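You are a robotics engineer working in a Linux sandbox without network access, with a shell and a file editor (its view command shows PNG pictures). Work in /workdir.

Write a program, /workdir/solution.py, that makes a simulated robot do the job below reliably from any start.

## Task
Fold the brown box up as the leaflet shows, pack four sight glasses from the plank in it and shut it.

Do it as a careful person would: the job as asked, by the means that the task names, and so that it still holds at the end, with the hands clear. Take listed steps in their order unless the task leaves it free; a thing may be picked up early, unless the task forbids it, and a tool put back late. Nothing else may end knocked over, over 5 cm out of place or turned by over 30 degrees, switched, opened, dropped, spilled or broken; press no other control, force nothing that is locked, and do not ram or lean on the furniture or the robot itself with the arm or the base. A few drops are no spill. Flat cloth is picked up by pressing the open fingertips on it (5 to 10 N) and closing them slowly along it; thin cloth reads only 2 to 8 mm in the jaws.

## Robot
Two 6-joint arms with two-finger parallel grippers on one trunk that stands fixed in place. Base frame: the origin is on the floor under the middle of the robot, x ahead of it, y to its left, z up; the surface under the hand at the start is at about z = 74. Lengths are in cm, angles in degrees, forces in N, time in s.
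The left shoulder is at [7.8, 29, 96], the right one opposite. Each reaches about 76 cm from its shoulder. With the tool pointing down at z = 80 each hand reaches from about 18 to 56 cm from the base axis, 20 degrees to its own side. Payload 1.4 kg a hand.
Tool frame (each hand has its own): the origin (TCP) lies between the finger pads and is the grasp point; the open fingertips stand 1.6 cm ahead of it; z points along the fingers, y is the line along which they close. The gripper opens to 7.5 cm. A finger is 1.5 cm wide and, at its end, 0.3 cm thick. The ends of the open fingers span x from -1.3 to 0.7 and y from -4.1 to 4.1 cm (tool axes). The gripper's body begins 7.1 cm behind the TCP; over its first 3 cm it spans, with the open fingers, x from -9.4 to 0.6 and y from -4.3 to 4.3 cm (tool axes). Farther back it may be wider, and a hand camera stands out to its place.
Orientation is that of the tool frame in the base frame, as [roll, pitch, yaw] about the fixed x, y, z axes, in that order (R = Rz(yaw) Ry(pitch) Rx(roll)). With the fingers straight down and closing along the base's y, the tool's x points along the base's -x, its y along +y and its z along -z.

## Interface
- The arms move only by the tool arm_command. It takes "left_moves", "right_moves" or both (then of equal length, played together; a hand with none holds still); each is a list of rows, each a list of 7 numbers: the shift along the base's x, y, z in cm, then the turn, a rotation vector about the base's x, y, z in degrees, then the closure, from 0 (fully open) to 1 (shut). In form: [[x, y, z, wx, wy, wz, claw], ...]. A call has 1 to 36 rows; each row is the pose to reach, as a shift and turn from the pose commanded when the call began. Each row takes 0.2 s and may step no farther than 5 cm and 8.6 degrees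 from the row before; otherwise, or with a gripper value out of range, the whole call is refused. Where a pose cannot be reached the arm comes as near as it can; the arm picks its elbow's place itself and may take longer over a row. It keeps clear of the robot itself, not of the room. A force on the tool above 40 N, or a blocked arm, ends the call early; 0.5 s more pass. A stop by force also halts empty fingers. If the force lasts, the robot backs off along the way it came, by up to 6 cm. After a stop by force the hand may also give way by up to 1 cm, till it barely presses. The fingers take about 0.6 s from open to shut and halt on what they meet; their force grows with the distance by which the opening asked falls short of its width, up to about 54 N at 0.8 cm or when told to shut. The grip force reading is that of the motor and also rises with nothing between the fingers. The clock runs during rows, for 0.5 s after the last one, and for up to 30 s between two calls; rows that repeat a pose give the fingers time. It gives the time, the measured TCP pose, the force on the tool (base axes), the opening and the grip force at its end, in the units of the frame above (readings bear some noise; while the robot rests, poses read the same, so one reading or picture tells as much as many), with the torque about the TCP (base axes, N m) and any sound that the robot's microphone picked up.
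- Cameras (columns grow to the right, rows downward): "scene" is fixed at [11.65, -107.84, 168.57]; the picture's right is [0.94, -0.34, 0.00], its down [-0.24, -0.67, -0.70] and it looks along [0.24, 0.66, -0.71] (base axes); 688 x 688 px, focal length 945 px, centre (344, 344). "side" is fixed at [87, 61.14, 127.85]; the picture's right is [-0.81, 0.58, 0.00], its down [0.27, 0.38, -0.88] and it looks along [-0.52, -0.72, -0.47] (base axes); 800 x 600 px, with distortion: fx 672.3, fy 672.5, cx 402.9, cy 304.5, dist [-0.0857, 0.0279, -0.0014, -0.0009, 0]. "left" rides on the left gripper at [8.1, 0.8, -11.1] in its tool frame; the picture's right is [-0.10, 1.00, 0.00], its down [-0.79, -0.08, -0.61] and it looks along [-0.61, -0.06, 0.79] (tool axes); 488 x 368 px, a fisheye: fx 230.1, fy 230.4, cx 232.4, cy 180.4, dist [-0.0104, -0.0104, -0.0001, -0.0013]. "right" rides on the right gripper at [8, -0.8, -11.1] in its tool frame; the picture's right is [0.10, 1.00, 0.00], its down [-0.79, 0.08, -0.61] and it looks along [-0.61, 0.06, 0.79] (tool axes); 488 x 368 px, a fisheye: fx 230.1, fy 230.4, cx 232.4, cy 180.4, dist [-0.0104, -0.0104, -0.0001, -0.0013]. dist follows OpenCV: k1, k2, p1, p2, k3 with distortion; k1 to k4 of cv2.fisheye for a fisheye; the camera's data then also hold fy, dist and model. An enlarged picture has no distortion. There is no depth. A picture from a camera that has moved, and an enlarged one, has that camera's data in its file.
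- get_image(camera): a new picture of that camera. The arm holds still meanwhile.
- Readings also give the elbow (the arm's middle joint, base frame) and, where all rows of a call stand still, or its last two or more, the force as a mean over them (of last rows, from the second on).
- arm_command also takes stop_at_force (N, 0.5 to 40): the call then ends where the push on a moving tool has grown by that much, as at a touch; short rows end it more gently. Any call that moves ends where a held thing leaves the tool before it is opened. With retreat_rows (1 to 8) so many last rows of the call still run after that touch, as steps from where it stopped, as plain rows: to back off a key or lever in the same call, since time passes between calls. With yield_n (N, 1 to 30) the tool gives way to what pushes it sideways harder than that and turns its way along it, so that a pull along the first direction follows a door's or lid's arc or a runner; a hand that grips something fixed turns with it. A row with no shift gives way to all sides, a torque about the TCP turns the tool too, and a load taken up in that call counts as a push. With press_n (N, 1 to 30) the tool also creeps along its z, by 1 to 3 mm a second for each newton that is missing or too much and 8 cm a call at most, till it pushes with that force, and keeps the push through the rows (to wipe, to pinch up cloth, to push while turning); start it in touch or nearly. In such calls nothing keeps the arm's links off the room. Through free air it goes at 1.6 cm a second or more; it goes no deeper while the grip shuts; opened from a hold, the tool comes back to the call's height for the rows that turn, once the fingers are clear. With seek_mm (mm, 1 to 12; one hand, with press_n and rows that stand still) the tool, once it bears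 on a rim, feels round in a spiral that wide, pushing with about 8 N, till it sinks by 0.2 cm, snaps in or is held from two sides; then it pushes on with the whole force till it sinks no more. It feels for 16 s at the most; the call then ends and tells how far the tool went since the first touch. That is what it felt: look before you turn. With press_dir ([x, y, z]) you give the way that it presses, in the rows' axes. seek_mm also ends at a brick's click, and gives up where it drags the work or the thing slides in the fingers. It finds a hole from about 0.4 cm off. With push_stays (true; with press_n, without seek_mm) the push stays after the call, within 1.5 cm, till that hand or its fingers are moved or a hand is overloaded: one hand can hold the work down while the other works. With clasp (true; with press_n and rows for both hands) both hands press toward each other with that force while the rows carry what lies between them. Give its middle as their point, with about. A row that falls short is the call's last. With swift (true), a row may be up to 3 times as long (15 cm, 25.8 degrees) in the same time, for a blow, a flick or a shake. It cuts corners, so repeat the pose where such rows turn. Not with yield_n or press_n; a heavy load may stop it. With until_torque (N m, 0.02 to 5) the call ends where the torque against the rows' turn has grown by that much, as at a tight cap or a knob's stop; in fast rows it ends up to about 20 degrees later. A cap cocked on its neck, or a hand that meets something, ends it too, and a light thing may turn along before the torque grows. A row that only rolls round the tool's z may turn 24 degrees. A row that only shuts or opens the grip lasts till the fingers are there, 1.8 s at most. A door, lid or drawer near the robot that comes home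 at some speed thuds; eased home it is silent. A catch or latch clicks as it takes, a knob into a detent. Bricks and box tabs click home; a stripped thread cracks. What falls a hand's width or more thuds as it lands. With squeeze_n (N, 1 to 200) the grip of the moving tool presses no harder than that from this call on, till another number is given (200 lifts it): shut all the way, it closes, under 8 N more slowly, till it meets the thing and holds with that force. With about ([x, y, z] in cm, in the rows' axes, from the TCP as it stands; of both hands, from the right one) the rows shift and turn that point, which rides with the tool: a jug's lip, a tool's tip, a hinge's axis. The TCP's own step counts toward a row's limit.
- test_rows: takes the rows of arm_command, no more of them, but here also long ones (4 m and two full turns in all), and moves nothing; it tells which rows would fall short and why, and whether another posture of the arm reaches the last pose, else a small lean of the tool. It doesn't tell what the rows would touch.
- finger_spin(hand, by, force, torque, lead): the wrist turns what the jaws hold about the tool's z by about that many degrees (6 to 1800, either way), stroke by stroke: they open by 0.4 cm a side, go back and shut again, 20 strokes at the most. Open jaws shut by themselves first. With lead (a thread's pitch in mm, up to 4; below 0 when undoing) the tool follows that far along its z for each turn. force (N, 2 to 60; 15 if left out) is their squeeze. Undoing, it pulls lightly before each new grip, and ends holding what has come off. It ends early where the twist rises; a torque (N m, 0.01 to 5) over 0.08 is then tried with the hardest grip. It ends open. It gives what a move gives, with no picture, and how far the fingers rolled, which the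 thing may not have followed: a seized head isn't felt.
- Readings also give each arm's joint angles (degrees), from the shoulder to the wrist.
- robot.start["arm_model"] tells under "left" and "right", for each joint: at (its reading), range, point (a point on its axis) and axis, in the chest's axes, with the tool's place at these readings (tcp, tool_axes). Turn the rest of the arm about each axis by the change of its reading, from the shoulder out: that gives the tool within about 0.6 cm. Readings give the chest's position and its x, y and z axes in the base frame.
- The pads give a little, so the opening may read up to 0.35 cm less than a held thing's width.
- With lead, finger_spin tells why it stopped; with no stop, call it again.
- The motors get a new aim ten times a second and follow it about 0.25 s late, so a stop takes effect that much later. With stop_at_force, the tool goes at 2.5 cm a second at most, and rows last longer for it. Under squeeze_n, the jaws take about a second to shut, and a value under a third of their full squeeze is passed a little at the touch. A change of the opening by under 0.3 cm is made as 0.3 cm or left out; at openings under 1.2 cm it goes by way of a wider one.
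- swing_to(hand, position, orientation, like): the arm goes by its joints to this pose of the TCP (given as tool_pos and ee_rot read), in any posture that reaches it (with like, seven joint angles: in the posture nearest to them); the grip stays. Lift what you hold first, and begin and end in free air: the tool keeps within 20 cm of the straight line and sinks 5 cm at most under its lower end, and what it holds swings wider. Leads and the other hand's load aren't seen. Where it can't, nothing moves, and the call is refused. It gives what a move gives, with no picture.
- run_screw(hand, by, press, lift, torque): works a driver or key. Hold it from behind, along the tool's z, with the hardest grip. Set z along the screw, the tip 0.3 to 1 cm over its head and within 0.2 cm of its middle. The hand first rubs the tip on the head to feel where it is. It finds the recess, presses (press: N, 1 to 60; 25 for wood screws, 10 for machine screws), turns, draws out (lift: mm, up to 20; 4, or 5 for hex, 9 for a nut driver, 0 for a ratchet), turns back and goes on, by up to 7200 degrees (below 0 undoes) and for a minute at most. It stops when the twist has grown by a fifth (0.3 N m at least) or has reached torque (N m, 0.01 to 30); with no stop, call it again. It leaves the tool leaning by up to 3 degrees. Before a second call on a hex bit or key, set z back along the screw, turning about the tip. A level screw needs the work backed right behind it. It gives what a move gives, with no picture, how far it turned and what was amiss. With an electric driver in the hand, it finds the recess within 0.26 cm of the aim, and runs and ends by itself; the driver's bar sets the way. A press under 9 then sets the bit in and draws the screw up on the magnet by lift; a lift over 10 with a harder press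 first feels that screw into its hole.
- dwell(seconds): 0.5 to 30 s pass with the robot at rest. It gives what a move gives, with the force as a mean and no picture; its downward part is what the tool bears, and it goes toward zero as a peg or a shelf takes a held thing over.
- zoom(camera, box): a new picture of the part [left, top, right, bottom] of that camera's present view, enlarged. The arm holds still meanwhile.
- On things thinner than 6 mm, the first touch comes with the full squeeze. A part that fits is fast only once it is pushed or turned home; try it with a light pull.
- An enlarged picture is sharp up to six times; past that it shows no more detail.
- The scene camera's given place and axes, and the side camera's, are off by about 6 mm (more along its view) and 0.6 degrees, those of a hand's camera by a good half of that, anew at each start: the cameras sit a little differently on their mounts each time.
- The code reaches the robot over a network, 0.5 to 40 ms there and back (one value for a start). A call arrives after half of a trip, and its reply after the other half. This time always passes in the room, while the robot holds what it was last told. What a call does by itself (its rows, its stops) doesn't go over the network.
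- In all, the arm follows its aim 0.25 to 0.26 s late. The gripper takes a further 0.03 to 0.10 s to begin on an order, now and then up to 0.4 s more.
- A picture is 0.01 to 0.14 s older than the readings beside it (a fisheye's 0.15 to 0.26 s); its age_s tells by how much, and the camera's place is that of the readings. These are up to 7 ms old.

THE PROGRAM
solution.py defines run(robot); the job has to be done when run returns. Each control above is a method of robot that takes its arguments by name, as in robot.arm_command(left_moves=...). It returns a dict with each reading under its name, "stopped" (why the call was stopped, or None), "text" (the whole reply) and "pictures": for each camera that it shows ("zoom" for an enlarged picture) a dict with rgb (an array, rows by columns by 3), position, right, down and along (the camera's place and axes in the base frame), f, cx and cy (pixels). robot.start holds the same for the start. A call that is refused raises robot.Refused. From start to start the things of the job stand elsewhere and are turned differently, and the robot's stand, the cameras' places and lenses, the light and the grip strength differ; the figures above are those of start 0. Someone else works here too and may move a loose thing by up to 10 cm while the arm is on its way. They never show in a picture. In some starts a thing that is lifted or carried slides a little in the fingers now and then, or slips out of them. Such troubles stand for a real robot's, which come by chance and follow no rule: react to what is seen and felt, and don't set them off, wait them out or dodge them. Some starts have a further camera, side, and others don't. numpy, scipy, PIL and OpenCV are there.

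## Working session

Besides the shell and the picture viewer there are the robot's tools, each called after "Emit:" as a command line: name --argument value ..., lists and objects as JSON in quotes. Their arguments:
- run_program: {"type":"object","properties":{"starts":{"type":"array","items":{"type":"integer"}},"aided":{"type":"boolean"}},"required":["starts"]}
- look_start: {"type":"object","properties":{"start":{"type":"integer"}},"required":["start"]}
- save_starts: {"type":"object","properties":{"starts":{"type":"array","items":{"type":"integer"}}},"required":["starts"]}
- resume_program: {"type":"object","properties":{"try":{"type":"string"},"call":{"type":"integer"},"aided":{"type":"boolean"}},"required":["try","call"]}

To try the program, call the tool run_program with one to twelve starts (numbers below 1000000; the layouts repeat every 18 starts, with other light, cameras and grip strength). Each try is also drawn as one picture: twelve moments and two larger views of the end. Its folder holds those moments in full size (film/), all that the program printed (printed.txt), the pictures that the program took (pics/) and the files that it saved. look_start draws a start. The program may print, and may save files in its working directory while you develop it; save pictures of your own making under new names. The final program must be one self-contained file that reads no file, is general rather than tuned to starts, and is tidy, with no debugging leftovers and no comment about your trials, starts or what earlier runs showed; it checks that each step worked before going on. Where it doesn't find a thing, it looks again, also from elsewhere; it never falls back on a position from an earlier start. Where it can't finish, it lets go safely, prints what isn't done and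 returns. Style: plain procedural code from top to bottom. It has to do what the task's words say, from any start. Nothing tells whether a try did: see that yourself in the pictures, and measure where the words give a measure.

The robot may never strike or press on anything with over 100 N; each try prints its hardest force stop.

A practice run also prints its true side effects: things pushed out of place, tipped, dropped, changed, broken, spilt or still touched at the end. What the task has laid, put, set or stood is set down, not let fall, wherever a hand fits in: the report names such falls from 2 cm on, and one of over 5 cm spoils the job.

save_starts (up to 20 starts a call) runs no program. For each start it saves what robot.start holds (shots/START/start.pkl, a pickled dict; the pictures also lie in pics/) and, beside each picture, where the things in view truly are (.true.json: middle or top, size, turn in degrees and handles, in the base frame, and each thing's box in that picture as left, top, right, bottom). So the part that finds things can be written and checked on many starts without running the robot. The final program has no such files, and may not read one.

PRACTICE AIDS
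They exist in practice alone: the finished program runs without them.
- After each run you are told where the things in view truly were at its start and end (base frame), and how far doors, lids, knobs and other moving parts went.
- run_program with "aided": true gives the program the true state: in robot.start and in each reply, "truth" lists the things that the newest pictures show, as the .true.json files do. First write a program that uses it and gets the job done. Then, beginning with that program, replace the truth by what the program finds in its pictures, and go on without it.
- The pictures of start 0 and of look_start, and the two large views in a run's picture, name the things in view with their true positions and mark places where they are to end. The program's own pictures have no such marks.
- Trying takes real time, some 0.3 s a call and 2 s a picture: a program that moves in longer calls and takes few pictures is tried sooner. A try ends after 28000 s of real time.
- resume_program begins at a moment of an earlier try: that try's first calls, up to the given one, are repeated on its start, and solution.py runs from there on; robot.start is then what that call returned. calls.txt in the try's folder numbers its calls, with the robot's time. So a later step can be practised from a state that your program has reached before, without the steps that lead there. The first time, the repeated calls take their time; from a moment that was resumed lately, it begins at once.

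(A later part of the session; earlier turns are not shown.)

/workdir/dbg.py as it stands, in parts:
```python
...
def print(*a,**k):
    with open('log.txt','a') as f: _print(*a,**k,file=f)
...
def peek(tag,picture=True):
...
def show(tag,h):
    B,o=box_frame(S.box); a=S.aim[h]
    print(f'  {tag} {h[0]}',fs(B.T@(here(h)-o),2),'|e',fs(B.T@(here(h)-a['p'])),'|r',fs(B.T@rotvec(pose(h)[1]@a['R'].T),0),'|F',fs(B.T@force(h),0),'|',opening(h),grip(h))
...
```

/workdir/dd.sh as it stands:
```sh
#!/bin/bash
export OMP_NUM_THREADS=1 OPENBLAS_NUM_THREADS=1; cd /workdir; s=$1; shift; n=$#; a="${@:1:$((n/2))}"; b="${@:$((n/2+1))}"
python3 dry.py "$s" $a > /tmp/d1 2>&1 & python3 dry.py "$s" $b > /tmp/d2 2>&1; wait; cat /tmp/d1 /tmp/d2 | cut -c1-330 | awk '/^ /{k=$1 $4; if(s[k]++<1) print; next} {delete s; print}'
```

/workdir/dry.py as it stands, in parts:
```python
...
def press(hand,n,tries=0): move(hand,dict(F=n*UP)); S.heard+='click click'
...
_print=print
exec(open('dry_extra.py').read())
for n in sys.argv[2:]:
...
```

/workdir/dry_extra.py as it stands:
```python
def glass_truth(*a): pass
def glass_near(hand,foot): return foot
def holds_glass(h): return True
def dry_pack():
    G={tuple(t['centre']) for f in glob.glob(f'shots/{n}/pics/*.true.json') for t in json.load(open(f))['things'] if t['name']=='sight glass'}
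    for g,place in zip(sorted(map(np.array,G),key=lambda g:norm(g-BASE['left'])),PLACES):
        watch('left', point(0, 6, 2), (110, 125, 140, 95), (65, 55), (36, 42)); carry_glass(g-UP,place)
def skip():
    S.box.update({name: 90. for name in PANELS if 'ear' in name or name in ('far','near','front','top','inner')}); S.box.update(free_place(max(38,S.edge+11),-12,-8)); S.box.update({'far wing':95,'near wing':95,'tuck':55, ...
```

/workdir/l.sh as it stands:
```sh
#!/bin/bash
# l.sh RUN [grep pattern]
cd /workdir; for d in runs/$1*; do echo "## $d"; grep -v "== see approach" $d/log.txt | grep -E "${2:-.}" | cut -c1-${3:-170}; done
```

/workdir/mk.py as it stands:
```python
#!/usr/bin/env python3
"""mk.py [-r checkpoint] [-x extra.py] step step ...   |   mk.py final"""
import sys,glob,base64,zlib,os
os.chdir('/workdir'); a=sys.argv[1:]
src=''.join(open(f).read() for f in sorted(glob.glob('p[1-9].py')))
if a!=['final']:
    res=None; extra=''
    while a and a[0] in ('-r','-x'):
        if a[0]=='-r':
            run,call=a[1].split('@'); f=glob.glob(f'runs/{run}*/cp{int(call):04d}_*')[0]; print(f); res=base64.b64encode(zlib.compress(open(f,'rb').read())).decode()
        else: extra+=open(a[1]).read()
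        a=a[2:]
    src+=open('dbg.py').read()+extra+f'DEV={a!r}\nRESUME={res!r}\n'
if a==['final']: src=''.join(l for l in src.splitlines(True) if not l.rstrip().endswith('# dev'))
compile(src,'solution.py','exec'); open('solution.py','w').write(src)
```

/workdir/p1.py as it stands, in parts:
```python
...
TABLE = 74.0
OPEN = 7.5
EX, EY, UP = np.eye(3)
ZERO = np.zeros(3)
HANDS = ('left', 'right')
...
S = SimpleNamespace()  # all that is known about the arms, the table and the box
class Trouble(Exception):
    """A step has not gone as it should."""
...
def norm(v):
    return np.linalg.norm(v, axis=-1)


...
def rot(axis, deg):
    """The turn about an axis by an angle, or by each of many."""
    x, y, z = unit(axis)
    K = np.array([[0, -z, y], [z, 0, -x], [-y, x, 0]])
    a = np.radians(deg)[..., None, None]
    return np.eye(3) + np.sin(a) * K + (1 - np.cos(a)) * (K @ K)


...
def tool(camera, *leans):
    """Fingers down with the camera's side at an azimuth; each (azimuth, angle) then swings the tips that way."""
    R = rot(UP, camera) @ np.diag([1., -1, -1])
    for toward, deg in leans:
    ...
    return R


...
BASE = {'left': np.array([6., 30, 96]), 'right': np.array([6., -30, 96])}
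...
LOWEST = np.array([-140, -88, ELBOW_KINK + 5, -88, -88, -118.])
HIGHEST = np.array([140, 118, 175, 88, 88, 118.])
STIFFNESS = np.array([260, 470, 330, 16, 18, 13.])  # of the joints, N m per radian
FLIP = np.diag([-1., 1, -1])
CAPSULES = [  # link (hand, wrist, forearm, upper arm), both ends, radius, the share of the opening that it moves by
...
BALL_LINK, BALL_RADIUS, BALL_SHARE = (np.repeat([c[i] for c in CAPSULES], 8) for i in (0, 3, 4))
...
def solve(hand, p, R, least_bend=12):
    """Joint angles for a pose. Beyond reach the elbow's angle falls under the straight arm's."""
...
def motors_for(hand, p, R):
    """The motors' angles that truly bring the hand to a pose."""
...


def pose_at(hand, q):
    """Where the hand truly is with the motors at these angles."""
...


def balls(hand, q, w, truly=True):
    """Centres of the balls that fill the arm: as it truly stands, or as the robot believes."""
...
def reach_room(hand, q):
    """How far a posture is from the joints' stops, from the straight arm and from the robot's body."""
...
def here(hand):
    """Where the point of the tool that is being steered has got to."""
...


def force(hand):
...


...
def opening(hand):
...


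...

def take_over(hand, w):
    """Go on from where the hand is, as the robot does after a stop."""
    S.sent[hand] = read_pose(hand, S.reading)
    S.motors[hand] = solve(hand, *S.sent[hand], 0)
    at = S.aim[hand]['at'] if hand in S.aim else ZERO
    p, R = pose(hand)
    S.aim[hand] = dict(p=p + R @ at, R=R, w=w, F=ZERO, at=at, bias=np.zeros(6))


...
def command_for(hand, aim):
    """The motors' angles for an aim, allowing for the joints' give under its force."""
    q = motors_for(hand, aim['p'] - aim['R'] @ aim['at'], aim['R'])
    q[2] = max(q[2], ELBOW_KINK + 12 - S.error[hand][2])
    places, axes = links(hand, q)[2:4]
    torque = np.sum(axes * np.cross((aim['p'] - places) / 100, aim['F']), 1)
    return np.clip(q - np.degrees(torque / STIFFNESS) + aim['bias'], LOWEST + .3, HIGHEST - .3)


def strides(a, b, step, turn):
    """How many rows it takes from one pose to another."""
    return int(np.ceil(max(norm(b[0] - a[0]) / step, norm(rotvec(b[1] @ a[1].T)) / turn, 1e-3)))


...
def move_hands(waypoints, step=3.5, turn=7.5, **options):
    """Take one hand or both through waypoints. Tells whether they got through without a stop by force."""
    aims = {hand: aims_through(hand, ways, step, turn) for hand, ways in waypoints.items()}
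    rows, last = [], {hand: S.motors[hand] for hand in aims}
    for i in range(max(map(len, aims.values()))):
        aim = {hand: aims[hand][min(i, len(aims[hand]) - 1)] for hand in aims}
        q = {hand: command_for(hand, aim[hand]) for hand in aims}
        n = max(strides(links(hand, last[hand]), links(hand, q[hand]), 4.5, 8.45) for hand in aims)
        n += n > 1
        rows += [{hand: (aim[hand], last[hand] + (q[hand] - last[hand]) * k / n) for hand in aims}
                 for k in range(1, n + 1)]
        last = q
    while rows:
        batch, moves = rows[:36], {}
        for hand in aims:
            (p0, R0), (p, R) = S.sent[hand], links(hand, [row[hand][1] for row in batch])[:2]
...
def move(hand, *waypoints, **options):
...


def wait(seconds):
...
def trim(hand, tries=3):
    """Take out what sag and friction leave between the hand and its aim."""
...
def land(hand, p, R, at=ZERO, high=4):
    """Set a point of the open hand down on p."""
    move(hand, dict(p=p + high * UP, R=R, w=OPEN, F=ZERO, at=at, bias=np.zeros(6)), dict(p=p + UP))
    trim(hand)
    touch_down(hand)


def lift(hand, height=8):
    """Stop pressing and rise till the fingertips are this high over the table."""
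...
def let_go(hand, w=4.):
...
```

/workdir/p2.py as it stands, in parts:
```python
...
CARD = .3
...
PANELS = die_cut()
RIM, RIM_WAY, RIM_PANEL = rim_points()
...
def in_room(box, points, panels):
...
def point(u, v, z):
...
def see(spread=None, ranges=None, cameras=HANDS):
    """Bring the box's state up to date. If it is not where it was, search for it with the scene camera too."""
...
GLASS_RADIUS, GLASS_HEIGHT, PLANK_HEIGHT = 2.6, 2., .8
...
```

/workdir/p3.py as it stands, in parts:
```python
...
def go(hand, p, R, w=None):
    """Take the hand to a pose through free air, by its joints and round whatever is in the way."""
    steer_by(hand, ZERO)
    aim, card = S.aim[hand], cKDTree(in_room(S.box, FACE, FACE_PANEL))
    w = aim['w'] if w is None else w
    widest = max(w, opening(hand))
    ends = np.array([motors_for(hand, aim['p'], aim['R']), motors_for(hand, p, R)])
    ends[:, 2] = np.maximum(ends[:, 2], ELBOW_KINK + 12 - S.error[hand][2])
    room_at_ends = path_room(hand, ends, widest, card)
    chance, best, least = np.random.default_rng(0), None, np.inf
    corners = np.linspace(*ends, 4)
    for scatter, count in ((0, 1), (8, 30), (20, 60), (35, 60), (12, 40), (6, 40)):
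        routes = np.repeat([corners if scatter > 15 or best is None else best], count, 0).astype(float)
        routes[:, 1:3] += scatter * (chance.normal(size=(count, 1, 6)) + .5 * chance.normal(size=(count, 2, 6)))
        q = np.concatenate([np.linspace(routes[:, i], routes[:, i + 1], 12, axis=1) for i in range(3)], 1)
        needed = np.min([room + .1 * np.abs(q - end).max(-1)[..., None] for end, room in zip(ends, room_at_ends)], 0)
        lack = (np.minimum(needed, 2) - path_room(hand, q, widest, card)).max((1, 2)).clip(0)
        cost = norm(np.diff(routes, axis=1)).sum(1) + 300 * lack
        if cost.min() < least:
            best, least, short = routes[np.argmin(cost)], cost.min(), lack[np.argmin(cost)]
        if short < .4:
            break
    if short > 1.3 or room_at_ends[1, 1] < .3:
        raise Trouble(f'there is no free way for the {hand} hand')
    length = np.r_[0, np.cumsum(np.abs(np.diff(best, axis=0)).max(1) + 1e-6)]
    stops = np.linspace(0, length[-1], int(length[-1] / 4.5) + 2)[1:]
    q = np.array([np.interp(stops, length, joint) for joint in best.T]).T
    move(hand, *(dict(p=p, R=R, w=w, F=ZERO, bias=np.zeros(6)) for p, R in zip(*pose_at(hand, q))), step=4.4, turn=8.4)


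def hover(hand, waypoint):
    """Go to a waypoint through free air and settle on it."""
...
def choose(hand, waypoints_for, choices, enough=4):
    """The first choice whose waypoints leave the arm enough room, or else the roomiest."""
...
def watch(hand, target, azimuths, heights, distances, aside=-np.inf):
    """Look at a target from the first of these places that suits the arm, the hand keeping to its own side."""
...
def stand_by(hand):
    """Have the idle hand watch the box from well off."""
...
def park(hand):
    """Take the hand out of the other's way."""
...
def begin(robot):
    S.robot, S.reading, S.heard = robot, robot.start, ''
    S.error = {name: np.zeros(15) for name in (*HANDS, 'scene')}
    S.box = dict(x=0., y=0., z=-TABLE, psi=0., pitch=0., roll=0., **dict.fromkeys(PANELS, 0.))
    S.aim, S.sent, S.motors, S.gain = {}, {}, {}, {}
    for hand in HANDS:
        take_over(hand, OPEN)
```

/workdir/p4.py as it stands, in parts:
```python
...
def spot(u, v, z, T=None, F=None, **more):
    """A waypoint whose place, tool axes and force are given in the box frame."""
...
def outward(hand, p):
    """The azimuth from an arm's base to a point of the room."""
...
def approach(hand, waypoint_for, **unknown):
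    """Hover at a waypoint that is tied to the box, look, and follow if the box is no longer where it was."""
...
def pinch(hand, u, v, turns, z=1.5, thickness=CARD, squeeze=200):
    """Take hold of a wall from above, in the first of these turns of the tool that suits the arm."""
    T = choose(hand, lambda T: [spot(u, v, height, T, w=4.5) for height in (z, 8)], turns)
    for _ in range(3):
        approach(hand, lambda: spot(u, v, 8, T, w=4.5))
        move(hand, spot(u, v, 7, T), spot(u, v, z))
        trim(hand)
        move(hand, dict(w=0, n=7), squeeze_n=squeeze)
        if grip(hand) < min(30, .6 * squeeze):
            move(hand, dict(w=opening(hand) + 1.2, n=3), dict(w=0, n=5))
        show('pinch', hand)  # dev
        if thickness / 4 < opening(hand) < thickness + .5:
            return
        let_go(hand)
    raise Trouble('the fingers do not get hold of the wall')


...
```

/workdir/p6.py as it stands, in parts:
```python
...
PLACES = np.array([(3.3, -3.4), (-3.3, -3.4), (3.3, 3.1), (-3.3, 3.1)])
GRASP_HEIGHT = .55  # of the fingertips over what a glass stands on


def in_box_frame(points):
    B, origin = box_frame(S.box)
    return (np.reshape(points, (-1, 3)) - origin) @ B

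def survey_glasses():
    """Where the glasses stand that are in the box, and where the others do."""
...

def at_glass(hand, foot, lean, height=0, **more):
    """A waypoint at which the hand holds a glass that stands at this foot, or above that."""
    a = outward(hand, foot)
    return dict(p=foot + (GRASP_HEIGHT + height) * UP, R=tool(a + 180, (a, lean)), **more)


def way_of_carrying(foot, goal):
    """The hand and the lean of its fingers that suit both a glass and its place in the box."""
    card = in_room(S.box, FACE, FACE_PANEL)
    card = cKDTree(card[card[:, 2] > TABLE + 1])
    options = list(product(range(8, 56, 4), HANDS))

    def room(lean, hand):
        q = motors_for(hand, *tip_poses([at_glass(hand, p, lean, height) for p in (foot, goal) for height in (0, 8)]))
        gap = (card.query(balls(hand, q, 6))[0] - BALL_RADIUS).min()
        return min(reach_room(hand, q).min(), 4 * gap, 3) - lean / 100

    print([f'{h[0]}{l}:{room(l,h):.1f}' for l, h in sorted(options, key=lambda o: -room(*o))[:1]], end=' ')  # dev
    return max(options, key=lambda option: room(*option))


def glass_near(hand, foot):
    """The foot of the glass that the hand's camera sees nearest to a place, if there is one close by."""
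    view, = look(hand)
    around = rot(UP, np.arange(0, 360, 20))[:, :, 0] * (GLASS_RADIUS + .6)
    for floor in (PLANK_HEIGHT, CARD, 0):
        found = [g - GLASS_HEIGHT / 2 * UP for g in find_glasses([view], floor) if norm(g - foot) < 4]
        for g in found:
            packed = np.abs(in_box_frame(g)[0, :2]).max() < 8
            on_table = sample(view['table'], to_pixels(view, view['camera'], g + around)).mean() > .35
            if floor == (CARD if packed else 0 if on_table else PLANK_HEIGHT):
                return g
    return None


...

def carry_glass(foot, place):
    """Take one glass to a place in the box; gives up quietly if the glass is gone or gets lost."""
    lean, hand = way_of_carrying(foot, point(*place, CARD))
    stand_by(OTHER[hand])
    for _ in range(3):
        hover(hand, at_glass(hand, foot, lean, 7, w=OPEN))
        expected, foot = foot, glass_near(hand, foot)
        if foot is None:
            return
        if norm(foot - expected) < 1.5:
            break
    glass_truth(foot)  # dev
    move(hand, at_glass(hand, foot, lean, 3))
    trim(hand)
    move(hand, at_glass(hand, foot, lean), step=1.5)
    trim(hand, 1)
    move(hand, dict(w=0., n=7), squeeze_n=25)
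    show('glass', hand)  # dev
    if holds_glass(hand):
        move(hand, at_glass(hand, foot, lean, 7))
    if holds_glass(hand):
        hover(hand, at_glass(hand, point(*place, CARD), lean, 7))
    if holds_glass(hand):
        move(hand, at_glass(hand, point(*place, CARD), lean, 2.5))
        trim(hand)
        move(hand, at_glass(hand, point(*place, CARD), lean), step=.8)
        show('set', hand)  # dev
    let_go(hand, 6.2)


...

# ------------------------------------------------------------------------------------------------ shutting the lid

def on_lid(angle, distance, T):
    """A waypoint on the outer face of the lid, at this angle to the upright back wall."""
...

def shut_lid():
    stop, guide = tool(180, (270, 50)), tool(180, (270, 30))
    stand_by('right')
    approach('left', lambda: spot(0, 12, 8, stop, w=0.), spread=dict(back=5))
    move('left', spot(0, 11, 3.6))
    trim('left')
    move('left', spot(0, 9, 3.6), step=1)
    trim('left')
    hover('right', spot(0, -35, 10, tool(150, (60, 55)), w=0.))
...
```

```bash
cd /workdir && python3 - <<'E'
s=open('p1.py').read()
s=s.replace("FLIP = np.diag","FRICTION = np.array([0, 0, 0, .6, .55, .6])  # how far it keeps the joints behind their motors\nFLIP = np.diag")
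s=s.replace("""        q = {hand: command_for(hand, aim[hand]) for hand in aims}
""","""        q = {hand: overcome_friction(hand, command_for(hand, aim[hand])) for hand in aims}
""")
s=s.replace("""def strides(a, b""","""def overcome_friction(hand, q):
    \"\"\"Lead each joint by what its friction takes, in the way that it last moved.\"\"\"
    before, lead = S.lead[hand]
    S.lead[hand] = q, np.clip(lead + 4 * (q - before), -FRICTION, FRICTION)
    return np.clip(q + S.lead[hand][1], LOWEST + .3, HIGHEST - .3)


def strides(a, b""")
s=s.replace("    return np.clip(q - np.degrees(torque / STIFFNESS) + aim['bias'], LOWEST + .3, HIGHEST - .3)","    return q - np.degrees(torque / STIFFNESS) + aim['bias']")
s=s.replace("""    S.motors[hand] = solve(hand, *S.sent[hand], 0)
""","""    S.motors[hand] = solve(hand, *S.sent[hand], 0)
    S.lead[hand] = S.motors[hand], np.zeros(6)
""")
s=s.replace("""    move(hand, dict(p=p + high * UP, R=R, w=OPEN, F=ZERO, at=at, bias=np.zeros(6)), dict(p=p + UP))
    trim(hand)
""","""    move(hand, dict(p=p + high * UP, R=R, w=OPEN, F=ZERO, at=at), STILL)
    trim(hand, 1)
    move(hand, dict(p=p + .8 * UP), STILL, step=1.5)
    trim(hand, 2)
""")
s=s.replace("def take_over(hand, w):","STILL = dict(n=2)  # a waypoint that lets the joints settle\n\n\ndef take_over(hand, w):")
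open('p1.py','w').write(s)
s=open('p3.py').read()
s=s.replace("S.aim, S.sent, S.motors, S.gain = {}, {}, {}, {}","S.aim, S.sent, S.motors, S.lead, S.gain = {}, {}, {}, {}, {}")
s=s.replace("""    move(hand, *(dict(p=p, R=R, w=w, F=ZERO, bias=np.zeros(6)) for p, R in zip(*pose_at(hand, q))), step=4.4, turn=8.4)""",
"""    waypoints = [dict(p=p, R=R, w=w, F=ZERO, bias=np.zeros(6)) for p, R in zip(*pose_at(hand, q))]
    move(hand, *waypoints, STILL, step=4.4, turn=8.4)""")
open('p3.py','w').write(s)
s=open('p4.py').read()
s=s.replace("move(hand, spot(u, v, 7, T), spot(u, v, z))","move(hand, spot(u, v, 7, T), spot(u, v, z), STILL, step=2)")
open('p4.py','w').write(s)
s=open('p6.py').read()
a=s.index("def way_of_carrying"); b=s.index("def glass_near")
print(s[a:b])
E
./mk.py -r 085_start15@771 "flatten_wing(1)" "bend_back_wall()" "pack_glasses()" "shut_lid()"
```

```text
def way_of_carrying(foot, goal):
    """The hand and the lean of its fingers that suit both a glass and its place in the box."""
    card = in_room(S.box, FACE, FACE_PANEL)
    card = cKDTree(card[card[:, 2] > TABLE + 1])
    options = list(product(range(8, 56, 4), HANDS))

    def room(lean, hand):
        q = motors_for(hand, *tip_poses([at_glass(hand, p, lean, height) for p in (foot, goal) for height in (0, 8)]))
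        gap = (card.query(balls(hand, q, 6))[0] - BALL_RADIUS).min()
        return min(reach_room(hand, q).min(), 4 * gap, 3) - lean / 100

    print([f'{h[0]}{l}:{room(l,h):.1f}' for l, h in sorted(options, key=lambda o: -room(*o))[:1]], end=' ')  # dev
    return max(options, key=lambda option: room(*option))



runs/085_start15/cp0771_flatten_wing1.pkl
```

```bash
cd /workdir && python3 - <<'E'
s=open('p6.py').read()
a=s.index("def at_glass("); b=s.index("def glass_near")
s=s[:a]+'''def at_glass(foot, R, height=0, **more):
    """A waypoint at which the hand holds a glass that stands at this foot, or above that."""
    return dict(p=foot + (GRASP_HEIGHT + height) * UP, R=R, **more)


def way_of_carrying(foot, goal, others):
    """The hand, and its turns at a glass and at its place in the box, that leave most room with the glass level."""
    rim = in_room(S.box, RIM, RIM_PANEL)
    rings = [g + GLASS_HEIGHT / 2 * UP + GLASS_RADIUS * CIRCLE for g in others]
    things = cKDTree(np.vstack([rim[rim[:, 2] > TABLE + 1], *rings]))
    offsets = np.arange(-90, 91, 10)

    def best_turn(hand, lean, p):
        R = rot(UP, outward(hand, p) + offsets) @ tool(180, (0, lean))
        q = np.array([motors_for(hand, p + (GRASP_HEIGHT + height) * UP, R) for height in (0, 7)])
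        body = (things.query(balls(hand, q[0], 6))[0] - BALL_RADIUS)[:, 16:].min(1)
        fingers = things.query(p + GRASP_HEIGHT * UP + FINGER_EDGES @ np.swapaxes(R, 1, 2))[0].min(1)
        room = np.min([reach_room(hand, q).min(0), 2 * body, 4 * fingers - 1], 0).clip(max=3) - np.abs(offsets) / 200
        return room.max(), R[np.argmax(room)]

    ways = []
    for hand, lean in product(HANDS, range(12, 56, 5)):
        rooms, turns = zip(*(best_turn(hand, lean, p) for p in (foot, goal)))
        ways.append((min(rooms) - lean / 100 + (hand == 'left'), hand, *turns, lean))
    best = max(ways, key=lambda way: way[0]); print([f'{best[1][0]}{best[4]}:{best[0]:.1f}'], end=' ')  # dev
    return max(ways, key=lambda way: way[0])[1:4]


'''+s[b:]
s=s.replace("""GRASP_HEIGHT = .55  # of the fingertips over what a glass stands on
""","""GRASP_HEIGHT = .55  # of the fingertips over what a glass stands on
CARRY_HEIGHT = 5.3  # of a glass's foot over the table
CIRCLE = rot(UP, np.arange(0, 360, 10))[:, :, 0]
FINGER_EDGES = np.vstack([np.linspace((x, y, 0), (far, y, -7), 18)
                          for y in (-3.3, 3.3) for x, far in ((.6, .6), (0, -3.5), (-.8, -7.8))])
""")
s=s.replace("""    around = rot(UP, np.arange(0, 360, 20))[:, :, 0] * (GLASS_RADIUS + .6)
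""","""    around = CIRCLE * (GLASS_RADIUS + .6)
""")
a=s.index("def carry_glass("); b=s.index("# ------------------------------------------------------------------------------------------------ shutting")
s=s[:a]+'''def carry_glass(foot, place, others):
    """Take one glass to a place in the box; gives up quietly if the glass is gone or gets lost."""
    hand, R, R_in_box = way_of_carrying(foot, point(*place, CARD), others)
    if hand == 'right':
        park('left')
    for _ in range(3):
        hover(hand, at_glass(foot, R, 7, w=OPEN))
        expected, foot = foot, glass_near(hand, foot)
        if foot is None or norm(foot - expected) < 1.5:
            break
    if foot is not None:
        glass_truth(foot)  # dev
        move(hand, at_glass(foot, R, 2.5), STILL, step=2)
        trim(hand, 2)
        move(hand, at_glass(foot, R), STILL, step=1)
        trim(hand, 1)
        move(hand, dict(w=0., n=7), squeeze_n=25)
        show('glass', hand)  # dev
        goal = point(*place, CARD)
        if holds_glass(hand):
            move(hand, at_glass(foot, R, TABLE + CARRY_HEIGHT - foot[2]), STILL, step=2)
            trim(hand, 1)
        if holds_glass(hand):
            move(hand, at_glass(goal, R_in_box, CARRY_HEIGHT - CARD), STILL, step=2.5, turn=6)
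            trim(hand, 2)
        if holds_glass(hand):
            move(hand, at_glass(goal, R_in_box, 1), step=1.2)
            move(hand, at_glass(goal, R_in_box), STILL, step=.4)
            show('set', hand)  # dev
        let_go(hand, max(6.2, opening(hand)))
    if hand == 'right':
        stand_by(hand)


def pack_glasses():
    for _ in range(12):
        inside, outside = survey_glasses()
        packed = in_box_frame(inside)[:, :2]
        if len(packed) >= 4:
            return
        free = [place for place in PLACES if (norm(packed - place) > 2 * GLASS_RADIUS + .3).all()]
        if free and outside:
            glass, *others = sorted(outside, key=lambda g: norm(g - BASE['left']))
            carry_glass(glass - GLASS_HEIGHT / 2 * UP, free[0], others + inside)
    raise Trouble('the four glasses are not all in the box')


'''+s[b:]
open('p6.py','w').write(s)
s=open('dry_extra.py').read()
a=s.index("    for g,place in zip"); b=s.index("def skip")
s=s[:a]+'''    G=sorted(map(np.array,G),key=lambda g:norm(g-BASE['left']))
    for i,place in enumerate(PLACES[:len(G)]):
        watch('left', point(0, 6, 2), (110, 125, 140, 95), (65, 55), (36, 42)); carry_glass(G[i]-UP,place,G[i+1:]+[point(*p,1.3) for p in PLACES[:i]])
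'''+s[b:]
open('dry_extra.py','w').write(s)
E
./dd.sh "skip();dry_pack()" 0 1 2 3 4 5 6 7 8 9 10 11 12 13 14 15 16 17
```

```text
0 edge 18.5 38 -12 -8 | ['l27:3.6'] ['l22:3.7'] ['l17:3.6'] ['l22:3.0'] 38 -12 -8 |
1 edge 23.5 38 -12 -8 | ['l27:3.7'] ['l22:3.7'] ['l17:3.6'] ['l22:3.0'] 38 -12 -8 |
2 edge 23.0 38 -12 -8 | ['l27:3.7'] ['l22:3.7'] ['l17:3.6'] ['l22:3.0'] 38 -12 -8 |
3 edge 20.0 38 -12 -8 | ['l27:3.6'] ['l22:3.7'] ['l17:3.6'] ['l22:3.0'] 38 -12 -8 |
4 edge 24.5 38 -16 -3 | ['l32:3.7'] ['l27:3.6'] ['l22:3.6'] ['l27:2.4'] 38 -16 -3 |
5 edge 15.5 38 -12 -8 | ['l42:3.2'] ['l22:3.7'] ['l17:3.6'] ['l22:3.0'] 38 -12 -8 |
6 edge 21.5 38 -12 -8 | ['l27:3.7'] ['l22:3.7'] ['l17:3.6'] ['l22:3.0'] 38 -12 -8 |
7 edge 14.0 38 -12 -8 | ['l42:3.2'] ['l22:3.7'] ['l17:3.6'] ['l22:3.0'] 38 -12 -8 |
8 edge 23.5 38 -12 -8 | ['l27:3.7'] ['l22:3.7'] ['l17:3.6'] ['l22:3.0'] 38 -12 -8 |
9 edge 20.5 38 -12 -8 | ['l27:3.7'] ['l22:3.7'] ['l17:3.6'] ['l22:3.0'] 38 -12 -8 |
10 edge 24.0 38 -12 -8 | ['l27:3.7'] ['l22:3.7'] ['l17:3.6'] ['l22:3.0'] 38 -12 -8 |
11 edge 18.5 38 -12 -8 | ['l27:3.6'] ['l22:3.7'] ['l17:3.6'] ['l22:3.0'] 38 -12 -8 |
12 edge 23.5 38 -13 -8 | ['l27:3.7'] ['l22:3.7'] ['l17:3.6'] ['l27:2.5'] 38 -13 -8 |
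13 edge 28.5 40 -12 -8 | ['l27:3.7'] ['l17:3.7'] ['l27:3.6'] ['l32:2.3'] 40 -12 -8 |
14 edge 15.0 38 -12 -8 | ['l42:2.8'] ['l17:3.7'] ['l17:3.6'] ['l22:3.0'] 38 -12 -8 |
15 edge 24.5 38 -12 -8 | ['l27:3.7'] ['l22:3.7'] ['l17:3.6'] ['l22:3.0'] 38 -12 -8 |
16 edge 23.0 38 -16 2 | ['l32:3.7'] ['l27:3.5'] ['l22:3.7'] ['l22:3.0'] 38 -16 2 |
17 edge 29.5 40 -12 -8 | ['l27:3.7'] ['l17:3.7'] ['l22:3.6'] ['l27:2.5'] 40 -12 -8 |
```

```bash
cd /workdir && ./mk.py -r 085_start15@771 "flatten_wing(1)" "bend_back_wall()" "pack_glasses()" "shut_lid()"
```

```text
runs/085_start15/cp0771_flatten_wing1.pkl
```

Emit:
resume_program --try "085_start15" --call 771 --aided true

```text
start 15: the program ran to its end; ended at 1127 s after 190 calls; force stops 0; side effects: none; picture: runs/088_start15/film.png
truly, at the start (base frame, cm): brown box middle [43.7, -16.9, 74.1], turned -174.0 degrees; sight glass middle [48.5, 8.7, 75.8], turned 80.0 degrees; brown box inside top [43.7, -17.1, 74.3], turned -174.0 degrees; sight glass middle [32.5, 8.7, 75.8], turned 0.0 degrees; sight glass middle [56.5, 8.7, 75.8], turned 120.0 degrees; sight glass middle [40.5, 8.7, 75.8], turned 40.0 degrees; plank middle [44.5, 8.7, 74.4], turned -90.0 degrees; brown box right side middle [33.4, -18.0, 74.1], turned to 0.0 degrees (shut 90.0, open 0.0); brown box right front ear middle [32.3, -7.0, 74.1], turned to -0.0 degrees (shut 90.0, open 0.0); brown box inner wall middle [42.1, -1.3, 74.1], turned to 0.0 degrees (shut 90.0, open 0.0); brown box wall top middle [42.3, -3.7, 74.1], turned to -0.0 degrees (shut 90.0, open 0.0); brown box front wall middle [42.6, -6.2, 74.1], turned to -0.0 degrees (shut 90.0, open 0.0); brown box right back ear middle [34.5, -28.7, 74.1], turned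 to 0.0 degrees (shut 90.0, open 0.0); brown box back wall middle [44.8, -27.7, 74.1], turned to -0.0 degrees (shut 90.0, open 0.0); brown box left front ear middle [52.8, -4.9, 74.1], turned to -0.0 degrees (shut 90.0, open 0.0); duster middle [64.8, 21.9, 76.0], its own corners [[53.0, 22.4, 74.1], [65.1, 27.8, 74.1], [76.0, 13.9, 76.5], [72.8, 23.3, 75.8]], 21% lying open
truly, at the end (base frame, cm): brown box middle [37.7, -12.8, 74.1], turned 170.0 degrees; sight glass middle [41.0, -16.3, 75.3], turned -14.0 degrees; brown box inside top [37.7, -13.0, 74.3], turned 170.0 degrees; sight glass middle [34.5, -15.9, 75.3], turned 23.0 degrees; sight glass middle [41.9, -10.2, 75.3], turned 39.0 degrees; sight glass middle [35.3, -9.0, 75.3], turned 90.0 degrees; brown box lid flap middle [36.8, -18.0, 94.4], turned to 28.8 degrees (shut 90.0, open 0.0); brown box lid middle [36.2, -21.6, 85.4], turned to 54.2 degrees (shut 90.0, open 0.0); brown box right lid wing middle [29.0, -18.6, 85.2], turned to 95.3 degrees (shut 90.0, open 0.0); brown box left lid wing middle [44.0, -21.3, 85.2], turned to 91.3 degrees (shut 90.0, open 0.0); brown box back wall middle [36.0, -22.7, 75.9], turned to 52.9 degrees (shut 90.0, open 0.0); brown box right back ear middle [30.6, -20.2, 76.3], turned to 86.1 degrees (shut 90.0, open 0.0); brown box left back ear middle [41.9, -22.2, 76.3], turned to 86.1 degrees (shut 90.0, open 0.0); plank middle [44.5, 8.7, 74.4], turned -90.0 degrees; brown box wall top middle [39.2, -4.6, 78.5], turned to 84.0 degrees (shut 90.0, open 0.0); brown box right side middle [29.7, -11.4, 76.3], turned to 88.9 degrees (shut 90.0, open 0.0)
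truly, parts that move: brown box right side turns from 90 (shut) to 0 (open) degrees: 0 at the start, 0 to 89.2 on the way, 88.9 at the end; brown box right front ear turns from 90 (shut) to 0 (open) degrees: -0 at the start, -0 to 90 on the way, 89.5 at the end; brown box inner wall turns from 90 (shut) to 0 (open) degrees: 0 at the start, 0 to 95.8 on the way, 95 at the end; brown box wall top turns from 90 (shut) to 0 (open) degrees: -0 at the start, -0 to 89 on the way, 84 at the end; brown box front wall turns from 90 (shut) to 0 (open) degrees: -0 at the start, -0 to 90.6 on the way, 89.3 at the end; brown box right back ear turns from 90 (shut) to 0 (open) degrees: 0 at the start, 0 to 90.1 on the way, 86.1 at the end; brown box back wall turns from 90 (shut) to 0 (open) degrees: -0 at the start, -2.2 to 90.6 on the way, 52.9 at the end; brown box left front ear turns from 90 (shut) to 0 (open) degrees: -0 at the start, -0 to 90 on the way, 90 at the end
```

```bash
cd /workdir && ./l.sh 088
```

```text
## runs/088_start15
== held #791 t902 box 37.9 -11.7 -9 (e -0.16 -0.31 0.8) Fw 167
-- flatten_wing(1) done #792 t905 cpu 1
  pinch r 0.14 8.48 1.56 |e 0.1 0.1 -0.0 |r 0 -0 0 |F -0 -0 1 | 0.89 34.8
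== pitched #806 t925 box 38.5 -19.8 -11 tilt 79 Fbe 89 Nbe 89 bk 79
== see bend_back_wall:1409 #813 t938 box 37.9 -11.7 -9 (e -0.38 -0.10 -0.5) Fbe 81(83) Nbe 82(83) top 84(88) bk 25(27) Fw 92(95)
-- bend_back_wall() done #813 t938 cpu 1
== see survey_glasses:1430 #818 t943 box 37.9 -11.7 -9 (e -0.21 0.14 -0.6) in 95(92)
glasses [] [[48.1, 8.4, 75.8], [56.2, 8.1, 75.8], [40.2, 8.4, 75.8], [32.4, 8.5, 75.8]]
['l22:3.8'] glass error -0.30 0.15 0.00   glass l -8.74 19.30 1.33 |e 0.1 0.1 -0.0 |r 0 -0 -0 |F -1 1 1 | 5.15 26.1
  set l 3.56 -3.36 1.15 |e 0.3 0.0 0.3 |r 0 -0 0 |F -0 1 0 | 5.15 26.2
== see survey_glasses:1430 #839 t972 box 37.9 -11.7 -9 (e -0.19 0.00 -0.5)
glasses [[3.7, -2.9]] [[48.3, 8.4, 75.8], [56.1, 8.4, 75.8], [40.2, 8.2, 75.8]]
['l12:3.8'] glass error -0.35 -0.00 0.00   glass l -1.20 20.69 1.14 |e -0.3 0.2 -0.2 |r 0 -0 0 |F 0 -0 1 | 5.16 26.3
  set l -3.17 -3.62 0.91 |e 0.1 -0.2 0.1 |r -0 -1 -0 |F -2 2 -0 | 5.16 25.2
== see survey_glasses:1430 #860 t1000 box 37.9 -11.7 -9 (e -0.25 -0.05 -0.5)
glasses [[-2.7, -3.4], [3.6, -2.8]] [[48.1, 8.4, 75.8], [56.2, 8.1, 75.8]]
['l22:3.7'] glass error -0.40 -0.00 0.00   glass l 6.97 21.86 1.27 |e 0.0 -0.0 -0.1 |r -0 -0 0 |F -0 -0 2 | 5.15 25.2
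  set l 3.49 3.01 1.02 |e 0.2 -0.1 0.2 |r -0 -0 -0 |F -1 2 0 | 5.15 25.6
== see survey_glasses:1430 #882 t1028 box 37.9 -11.7 -9 (e -0.20 0.06 -0.5)
glasses [[3.7, 2.8], [-2.8, -3.9], [3.7, -2.9]] [[56.2, 8.1, 75.8]]
['l17:3.8'] glass error -0.30 -0.45 0.00   glass l 14.91 22.60 1.05 |e -0.1 -0.1 -0.3 |r 0 -0 -0 |F 6 -1 3 | 5.15 21.4
  set l -3.18 2.96 1.42 |e 0.1 -0.1 0.6 |r -0 -0 -0 |F -0 1 1 | 5.15 21.2
== see survey_glasses:1430 #904 t1057 box 37.9 -11.7 -9 (e -0.23 -0.03 -0.5)
glasses [[3.6, 2.9], [-3.0, 3.0], [-2.8, -3.6], [3.6, -2.9]] []
-- pack_glasses() done #904 t1057 cpu 7
== 55 #925 t1081 box 37.9 -11.7 -10 (e -0.29 -0.34 0.3) Nbe 86 bk 55 lid 5
== up #928 t1084 box 38.0 -11.6 -9 (e -0.39 -0.44 -0.7) Fbe 89 Nbe 89 bk 87
   r 0.30 -8.88 7.46 |e 0.3 0.1 -0.0 |r 0 -2 -0 |F -2 0 0 | 0.0 41.1
== L20 #931 t1086 box 38.0 -11.6 -9 (e -0.39 -0.44 -0.7) bk 91 lid 12
   r 0.38 -7.60 8.44 |e 0.4 -0.1 0.1 |r -0 -1 -1 |F -2 -2 2 | 0.0 40.9
== L40 #934 t1088 box 37.9 -11.6 -10 (e -0.29 -0.44 0.3) lid 33
   r -0.08 -5.40 9.00 |e -0.1 -0.1 0.1 |r -0 0 -0 |F -4 -2 1 | 0.0 41.1
== L55 #937 t1090 box 37.9 -11.6 -10 (e -0.29 -0.44 0.3) lid 52
   r 0.03 -2.47 9.14 |e 0.0 0.2 0.1 |r 0 0 -0 |F -1 0 2 | 0.0 41.0
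== L68 #940 t1093 box 37.9 -11.6 -10 (e -0.29 -0.44 0.3) lid 66
   r 0.00 0.14 8.35 |e 0.0 0.1 0.1 |r 0 0 -0 |F -3 -2 0 | 0.0 40.7
== L76 #942 t1094 box 37.9 -11.6 -10 (e -0.29 -0.44 0.3) lid 74
   r -0.03 1.07 7.19 |e -0.0 0.1 0.0 |r 0 -0 -0 |F -2 -2 1 | 0.0 40.6
== guided #948 t1100 box 37.7 -12.8 -10 (e -0.09 0.76 0.3) bk 86 lid 82 tk 68
   l 0.14 7.23 6.15 |e 0.1 -0.1 0.0 |r 0 -0 -0 |F -3 3 2 | 0.0 35.3
== entered #950 t1102 box 37.7 -12.9 -10 (e -0.09 0.86 0.3) bk 89 tk 72
   l 0.07 7.32 5.50 |e 0.1 -0.4 0.4 |r -1 0 -0 |F 3 5 8 | 0.0 34.4
   r 0.06 1.68 6.59 |e 0.1 0.0 0.8 |r 1 0 -0 |F -1 -13 24 | 0.0 40.8
== pressed #954 t1107 box 37.7 -12.9 -10 (e -0.09 0.86 0.3) lid 88 tk 8
   r 0.21 2.99 4.80 |e 0.0 -0.1 -0.2 |r -0 0 -0 |F 2 -2 12 | 0.0 40.8
== see shut_lid:1578 #961 t1127 box 37.7 -12.8 -10 (e -0.41 -0.35 0.1) Fbe 86(90) Nbe 86(90) bk 53(90) lid 54(90) tk 29(90)
-- shut_lid() done #961 t1127 cpu 1
```

```bash
cd /workdir && tail -32 runs/076_start15/solution.py | cut -c1-260; tail -24 runs/076_start15/printed.txt | cut -c1-170
```

```text
    go(h,g+8*UP,R,7.5); mv(h,[W(g+3*UP)]); trim(h); mv(h,[W(g)],step=1.5); trim(h,n=1); mv(h,[W(w=0,n=4),W(n=2)],squeeze_n=25); o=opening(h)
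    mv(h,[W(g+9*UP)]); R=tool(b+180,b,lean)
    go(h,p+9*UP,R); mv(h,[W(p+3*UP)]); trim(h); mv(h,[W(p)],step=1); print('glass',o,opening(h),end=' '); show('',h)
    mv(h,[W(w=6.1,n=3),W(p+9*UP)])
def raise_lid():
    h='right'; R=Tl(150,60,55); u=2
    go('left',P(-2,12,8),Tl(180,270,50),0); mv('left',[W(P(-2,11,3.8))]); trim('left'); mv('left',[W(P(-2,9.1,3.8))],step=1); trim('left')
    go(h,P(u,-35,10),R,0); mv(h,[W(P(u,-33,2.2))]); trim(h); mv(h,[W(P(u,-27.5,2.2))],step=1.5); hinges('under')
    mv(h,[W(P(u,-27,6)),W(P(u,-23,10))],step=1.5); hinges('35')
    mv(h,[W(P(u,-15,9))],step=1.5); hinges('55')
    mv(h,[W(P(u,-11,7.5),Tl(165,75,45)),W(P(u,-8.9,7.5))],step=1); trim(h,n=1); hinges('up'); show('',h)
def shut():
    h='right'; du=V(2,0,0)
    for l,s in ((20,4),(40,5.5),(55,7.5),(68,9.5),(76,10)):
        mv(h,[W(du+lidpoint(90,l,s),Tl(165,75,45-l/4))],step=.7); trim(h,n=1); hinges(f'L{l}')
        if np.linalg.norm(force(h))>14: raise RuntimeError('jam')
    show('',h)
def tuck_in():
    h='right'; du=V(2,0,0)
    mv('left',[W(P(-2,12,4)),W(P(-2,11.8,6.2))]); trim('left'); mv('left',[W(P(-2,9,6.2))],step=.5); hinges('half'); mv('left',[W(P(-2,7.2,6.2))],step=.5); trim('left',n=1); hinges('guided'); show('','left')
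    mv(h,[W(du+lidpoint(90,85,10.3))],step=.4); trim(h,n=1); hinges(f'L83'); show('',h)
    mv('left',[W(P(-2,11,6)),W(P(-2,13,7))],step=1); hinges('left off')
    mv(h,[W(du+lidpoint(90,90,11.6))],step=.4); push(h,12*UP,2); hinges('pressed'); show('',h)
    S.r=S.robot.dwell(seconds=20); rise(h,12); hinges('free')
    for i in range(4): S.r=S.robot.dwell(seconds=20); hinges('later')
def run(robot):
    init(robot); look('right'); S.quiet=S.quiet[:7]
    flatten('right lid wing',-7.78,-22,180,270,hold=2); flatten('left lid wing',7.78,-22,0,270,hold=1)
    pitch_back(); go('right',P(6,-2,22),Tl(270,90,15)); go('right',np.array([33,-50,94.]),tool(180))
    for x,spot in ((32.5,(3.3,-3.4)),(40.5,(-3.3,-3.4)),(48.5,(3.3,3.1)),(56.5,(-3.3,3.1))): pack(np.array([x,8.7]),spot)
    look('left'); state('packed')
    raise_lid(); shut(); tuck_in()
== under t932 box 37.4 -12.4 -11 FLw97 Lt54 NLw97
== 35 t934 box 37.4 -12.4 -11 FLw97 L2 Lt54 NLw97
== 55 t936 box 37.5 -12.0 -11 FLw97 L5 Lt55 bW56 NLw97
== up t939 box 37.5 -12.0 -11 FLw97 L5 FbE89 bW87 NLw97 NbE89
 r 2.62 -8.71 7.75 |e 0.6 0.2 0.2 |r 1 -1 -1 |F -2 -0 1 | 0.0 35.4
== L20 t941 box 37.6 -11.9 -11 FLw97 L11 FbE90 bW91 NLw97 NbE90
== L40 t943 box 37.7 -11.8 -10 FLw97 L32 FbE90 bW91 NLw97 NbE90
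== L55 t945 box 37.8 -11.8 -9 FLw97 L51 Lt54 FbE90 bW91 NLw97
== L68 t947 box 37.8 -11.8 -8 FLw97 L64 Lt54 bW91 NLw97
== L76 t949 box 37.8 -11.8 -8 FLw97 L73 Lt54 bW91 NLw97
 r 1.93 1.07 7.28 |e -0.1 0.1 0.1 |r 0 1 -1 |F -2 -2 2 | 0.0 35.9
== half t952 box 37.8 -11.8 -8 FLw97 L73 Lt58 bW90 NLw97
== guided t955 box 37.9 -11.8 -8 FLw97 L72 Lt94 bW90 NLw97
 l -2.49 7.68 5.44 |e -0.5 0.5 -0.8 |r 2 1 0 |F -5 5 -4 | 0.0 41.0
== L83 t957 box 38.4 -10.3 -9 FLw97 L83 Lt135 NLw97
 r 2.32 2.25 6.11 |e 0.3 0.7 0.4 |r 2 -0 -1 |F -1 -2 14 | 0.0 36.1
== left off t959 box 38.4 -10.8 -8 FLw97 L88 Lt89 FbE89 bW87
== pressed t964 box 38.4 -10.7 -8 FLw97 L92 Lt89 FbE95 bW91
 r 2.13 1.75 3.98 |e -0.1 -0.0 0.1 |r 0 0 -0 |F 0 -1 18 | 0.0 35.8
== free t986 box 38.4 -10.7 -8 FLw97 L94 Lt86 NLw97
== later t1006 box 38.4 -10.7 -8 FLw97 L94 Lt86 NLw97
== later t1027 box 38.4 -10.7 -8 FLw97 L94 Lt86 NLw97
== later t1047 box 38.4 -10.7 -8 FLw97 L94 Lt86 NLw97
== later t1068 box 38.4 -10.7 -8 FLw97 L94 Lt86 NLw97
```

```bash
cd /workdir && python3 - <<'E'
s=open('p6.py').read()
a=s.index("def shut_lid():")
s=s[:a]+'''def lid_angle():
    """The lid's angle to the upright back wall, as the right fingertips on it tell."""
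    _, v, z = in_box_frame(here('right'))[0] - [0, -8.68, 4.5]
    return np.degrees(np.arctan2(v, z) + .25 / np.hypot(v, z))


def swing_lid(angle, distance):
    move('right', on_lid(angle, distance, tool(165, (75, 45 - angle / 4))), step=.7)
    trim('right', 1)
    peek(f'L{angle} {lid_angle():.0f}'), show('', 'right')  # dev
    return norm(force('right')) < 14


def raise_lid():
    """The left hand keeps the box from sliding while the right one gets under the lid and stands the back wall up."""
    stop = tool(180, (270, 50))
    stand_by('right')
    approach('left', lambda: spot(0, 12, 8, stop, w=0.), spread=dict(back=5))
    move('left', spot(0, 11, 3.6), STILL)
    trim('left')
    move('left', spot(0, 9, 3.6), step=1)
    trim('left')
    hover('right', spot(0, -35, 10, tool(150, (60, 55)), w=0.))
    move('right', spot(0, -33, 2.2), STILL)
    trim('right')
    move('right', spot(0, -27.5, 2.2), spot(0, -27, 6), spot(0, -23, 10), spot(0, -15, 9), step=1.5)
    move('right', spot(0, -11, 7.5, tool(165, (75, 45))), spot(0, -9, 7.5), step=1)
    trim('right', 1)
    peek('up'), show('', 'right')  # dev
    for angle, distance in ((20, 4), (40, 5.5), (55, 7.5), (68, 9.5), (75, 10)):
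        if not swing_lid(angle, distance):
            raise Trouble('the lid jams')


def tuck_in():
    """The left fingers push the tuck's edge in over the front wall, and the lid is brought down behind them."""
    guide = choose('left', lambda T: [spot(0, v, 5.3, T, w=0.) for v in (11.5, 7)],
                   [tool(180, (0, side), (270, lean)) for lean in (20, 28, 36) for side in (0, 15, 30)])
    move('left', spot(0, 12, 4), spot(0, 11.8, 5.4, guide), STILL)
    trim('left')
    move('left', spot(0, 9.3, 5.4), spot(0, 8.3, 5.4, F=(0, 3, 1)), step=.5)
    peek('half'), show('', 'left'), show('', 'right')  # dev
    move('left', spot(0, 6.9, 5.3), step=.4)
    trim('left', 1)
    peek('guided'), show('', 'left'), show('', 'right')  # dev
    swing_lid(79, 10.2), show('', 'left')
    move_hands({'left': [spot(0, 7.4, 5.2, n=3)], 'right': [dict(on_lid(82, 10.3, tool(165, (75, 25))), n=3)]})
    trim('right', 1)
    peek(f'entered {lid_angle():.0f}'), show('', 'left'), show('', 'right')  # dev
    move('left', spot(0, 11, 6, F=ZERO), spot(0, 13, 8), step=1)
    peek('off')  # dev
    move('right', on_lid(90, 11.6, tool(165, (75, 25))), step=.4)
    press('right', 12, 2)
    peek('pressed'), show('', 'right')  # dev
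    wait(10)
    lift('right', 14)


def shut_lid():
    raise_lid()
    tuck_in()
    S.box.update({name: 90. for name in PANELS if name != 'base'})
    for hand in HANDS:
        stand_by(hand)
    see()
'''
open('p6.py','w').write(s)
E
./mk.py -r 088_start15@904 "shut_lid()"
```

```text
runs/088_start15/cp0904_pack_glasses.pkl
```

Emit:
resume_program --try "088_start15" --call 904 --aided true

```text
start 15: the program ran to its end; ended at 1130 s after 62 calls; force stops 0; side effects: none; picture: runs/089_start15/film.png
truly, at the start (base frame, cm): brown box middle [43.7, -16.9, 74.1], turned -174.0 degrees; sight glass middle [48.5, 8.7, 75.8], turned 80.0 degrees; brown box inside top [43.7, -17.1, 74.3], turned -174.0 degrees; sight glass middle [32.5, 8.7, 75.8], turned 0.0 degrees; sight glass middle [56.5, 8.7, 75.8], turned 120.0 degrees; sight glass middle [40.5, 8.7, 75.8], turned 40.0 degrees; plank middle [44.5, 8.7, 74.4], turned -90.0 degrees; brown box right side middle [33.4, -18.0, 74.1], turned to 0.0 degrees (shut 90.0, open 0.0); brown box right front ear middle [32.3, -7.0, 74.1], turned to -0.0 degrees (shut 90.0, open 0.0); brown box inner wall middle [42.1, -1.3, 74.1], turned to 0.0 degrees (shut 90.0, open 0.0); brown box wall top middle [42.3, -3.7, 74.1], turned to -0.0 degrees (shut 90.0, open 0.0); brown box front wall middle [42.6, -6.2, 74.1], turned to -0.0 degrees (shut 90.0, open 0.0); brown box right back ear middle [34.5, -28.7, 74.1], turned to 0.0 degrees (shut 90.0, open 0.0); brown box back wall middle [44.8, -27.7, 74.1], turned to -0.0 degrees (shut 90.0, open 0.0); brown box left front ear middle [52.8, -4.9, 74.1], turned to -0.0 degrees (shut 90.0, open 0.0); duster middle [64.8, 21.9, 76.0],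 its own corners [[53.0, 22.4, 74.1], [65.1, 27.8, 74.1], [76.0, 13.9, 76.5], [72.8, 23.3, 75.8]], 21% lying open
truly, at the end (base frame, cm): brown box middle [37.8, -11.8, 74.1], turned 169.0 degrees; brown box back wall middle [36.2, -20.4, 76.3], turned to 87.2 degrees (shut 90.0, open 0.0); plank middle [44.5, 8.7, 74.4], turned -90.0 degrees; brown box lid middle [37.7, -12.5, 78.1], turned to 95.0 degrees (shut 90.0, open 0.0); brown box wall top middle [39.3, -3.6, 78.5], turned to 83.8 degrees (shut 90.0, open 0.0); brown box front wall middle [39.4, -3.3, 76.3], turned to 89.3 degrees (shut 90.0, open 0.0); brown box right lid wing middle [30.3, -10.9, 76.5], turned to 95.4 degrees (shut 90.0, open 0.0); brown box inner wall middle [39.3, -4.0, 76.4], turned to 95.2 degrees (shut 90.0, open 0.0); brown box right side middle [29.8, -10.3, 76.3], turned to 89.6 degrees (shut 90.0, open 0.0); brown box left side middle [45.8, -13.3, 76.3], turned to 89.5 degrees (shut 90.0, open 0.0); duster middle [64.8, 21.9, 76.0], its own corners [[53.0, 22.4, 74.1], [65.1, 27.8, 74.1], [76.0, 13.9, 76.5], [72.8, 23.3, 75.8]], 21% lying open; white plug middle [54.6, -51.5, 74.6], turned -90.0 degrees; white plug middle [54.6, -54.5, 74.6], turned -90.0 degrees; red plug middle [54.8, -57.5, 74.6], turned -90.0 degrees; red plug middle [54.8, -60.5, 74.6], turned -90.0 degrees
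truly, parts that move: brown box right side turns from 90 (shut) to 0 (open) degrees: 0 at the start, 0 to 89.6 on the way, 89.6 at the end; brown box right front ear turns from 90 (shut) to 0 (open) degrees: -0 at the start, -0 to -0 on the way, -0 at the end; brown box inner wall turns from 90 (shut) to 0 (open) degrees: 0 at the start, 0 to 95.8 on the way, 95.2 at the end; brown box wall top turns from 90 (shut) to 0 (open) degrees: -0 at the start, -0 to 87.2 on the way, 83.8 at the end; brown box front wall turns from 90 (shut) to 0 (open) degrees: -0 at the start, -0 to 90.6 on the way, 89.3 at the end; brown box right back ear turns from 90 (shut) to 0 (open) degrees: 0 at the start, 0 to 90.1 on the way, 89.3 at the end; brown box back wall turns from 90 (shut) to 0 (open) degrees: -0 at the start, -0.1 to 90.6 on the way, 87.2 at the end; brown box left front ear turns from 90 (shut) to 0 (open) degrees: -0 at the start, -0 to -0 on the way, -0 at the end
```

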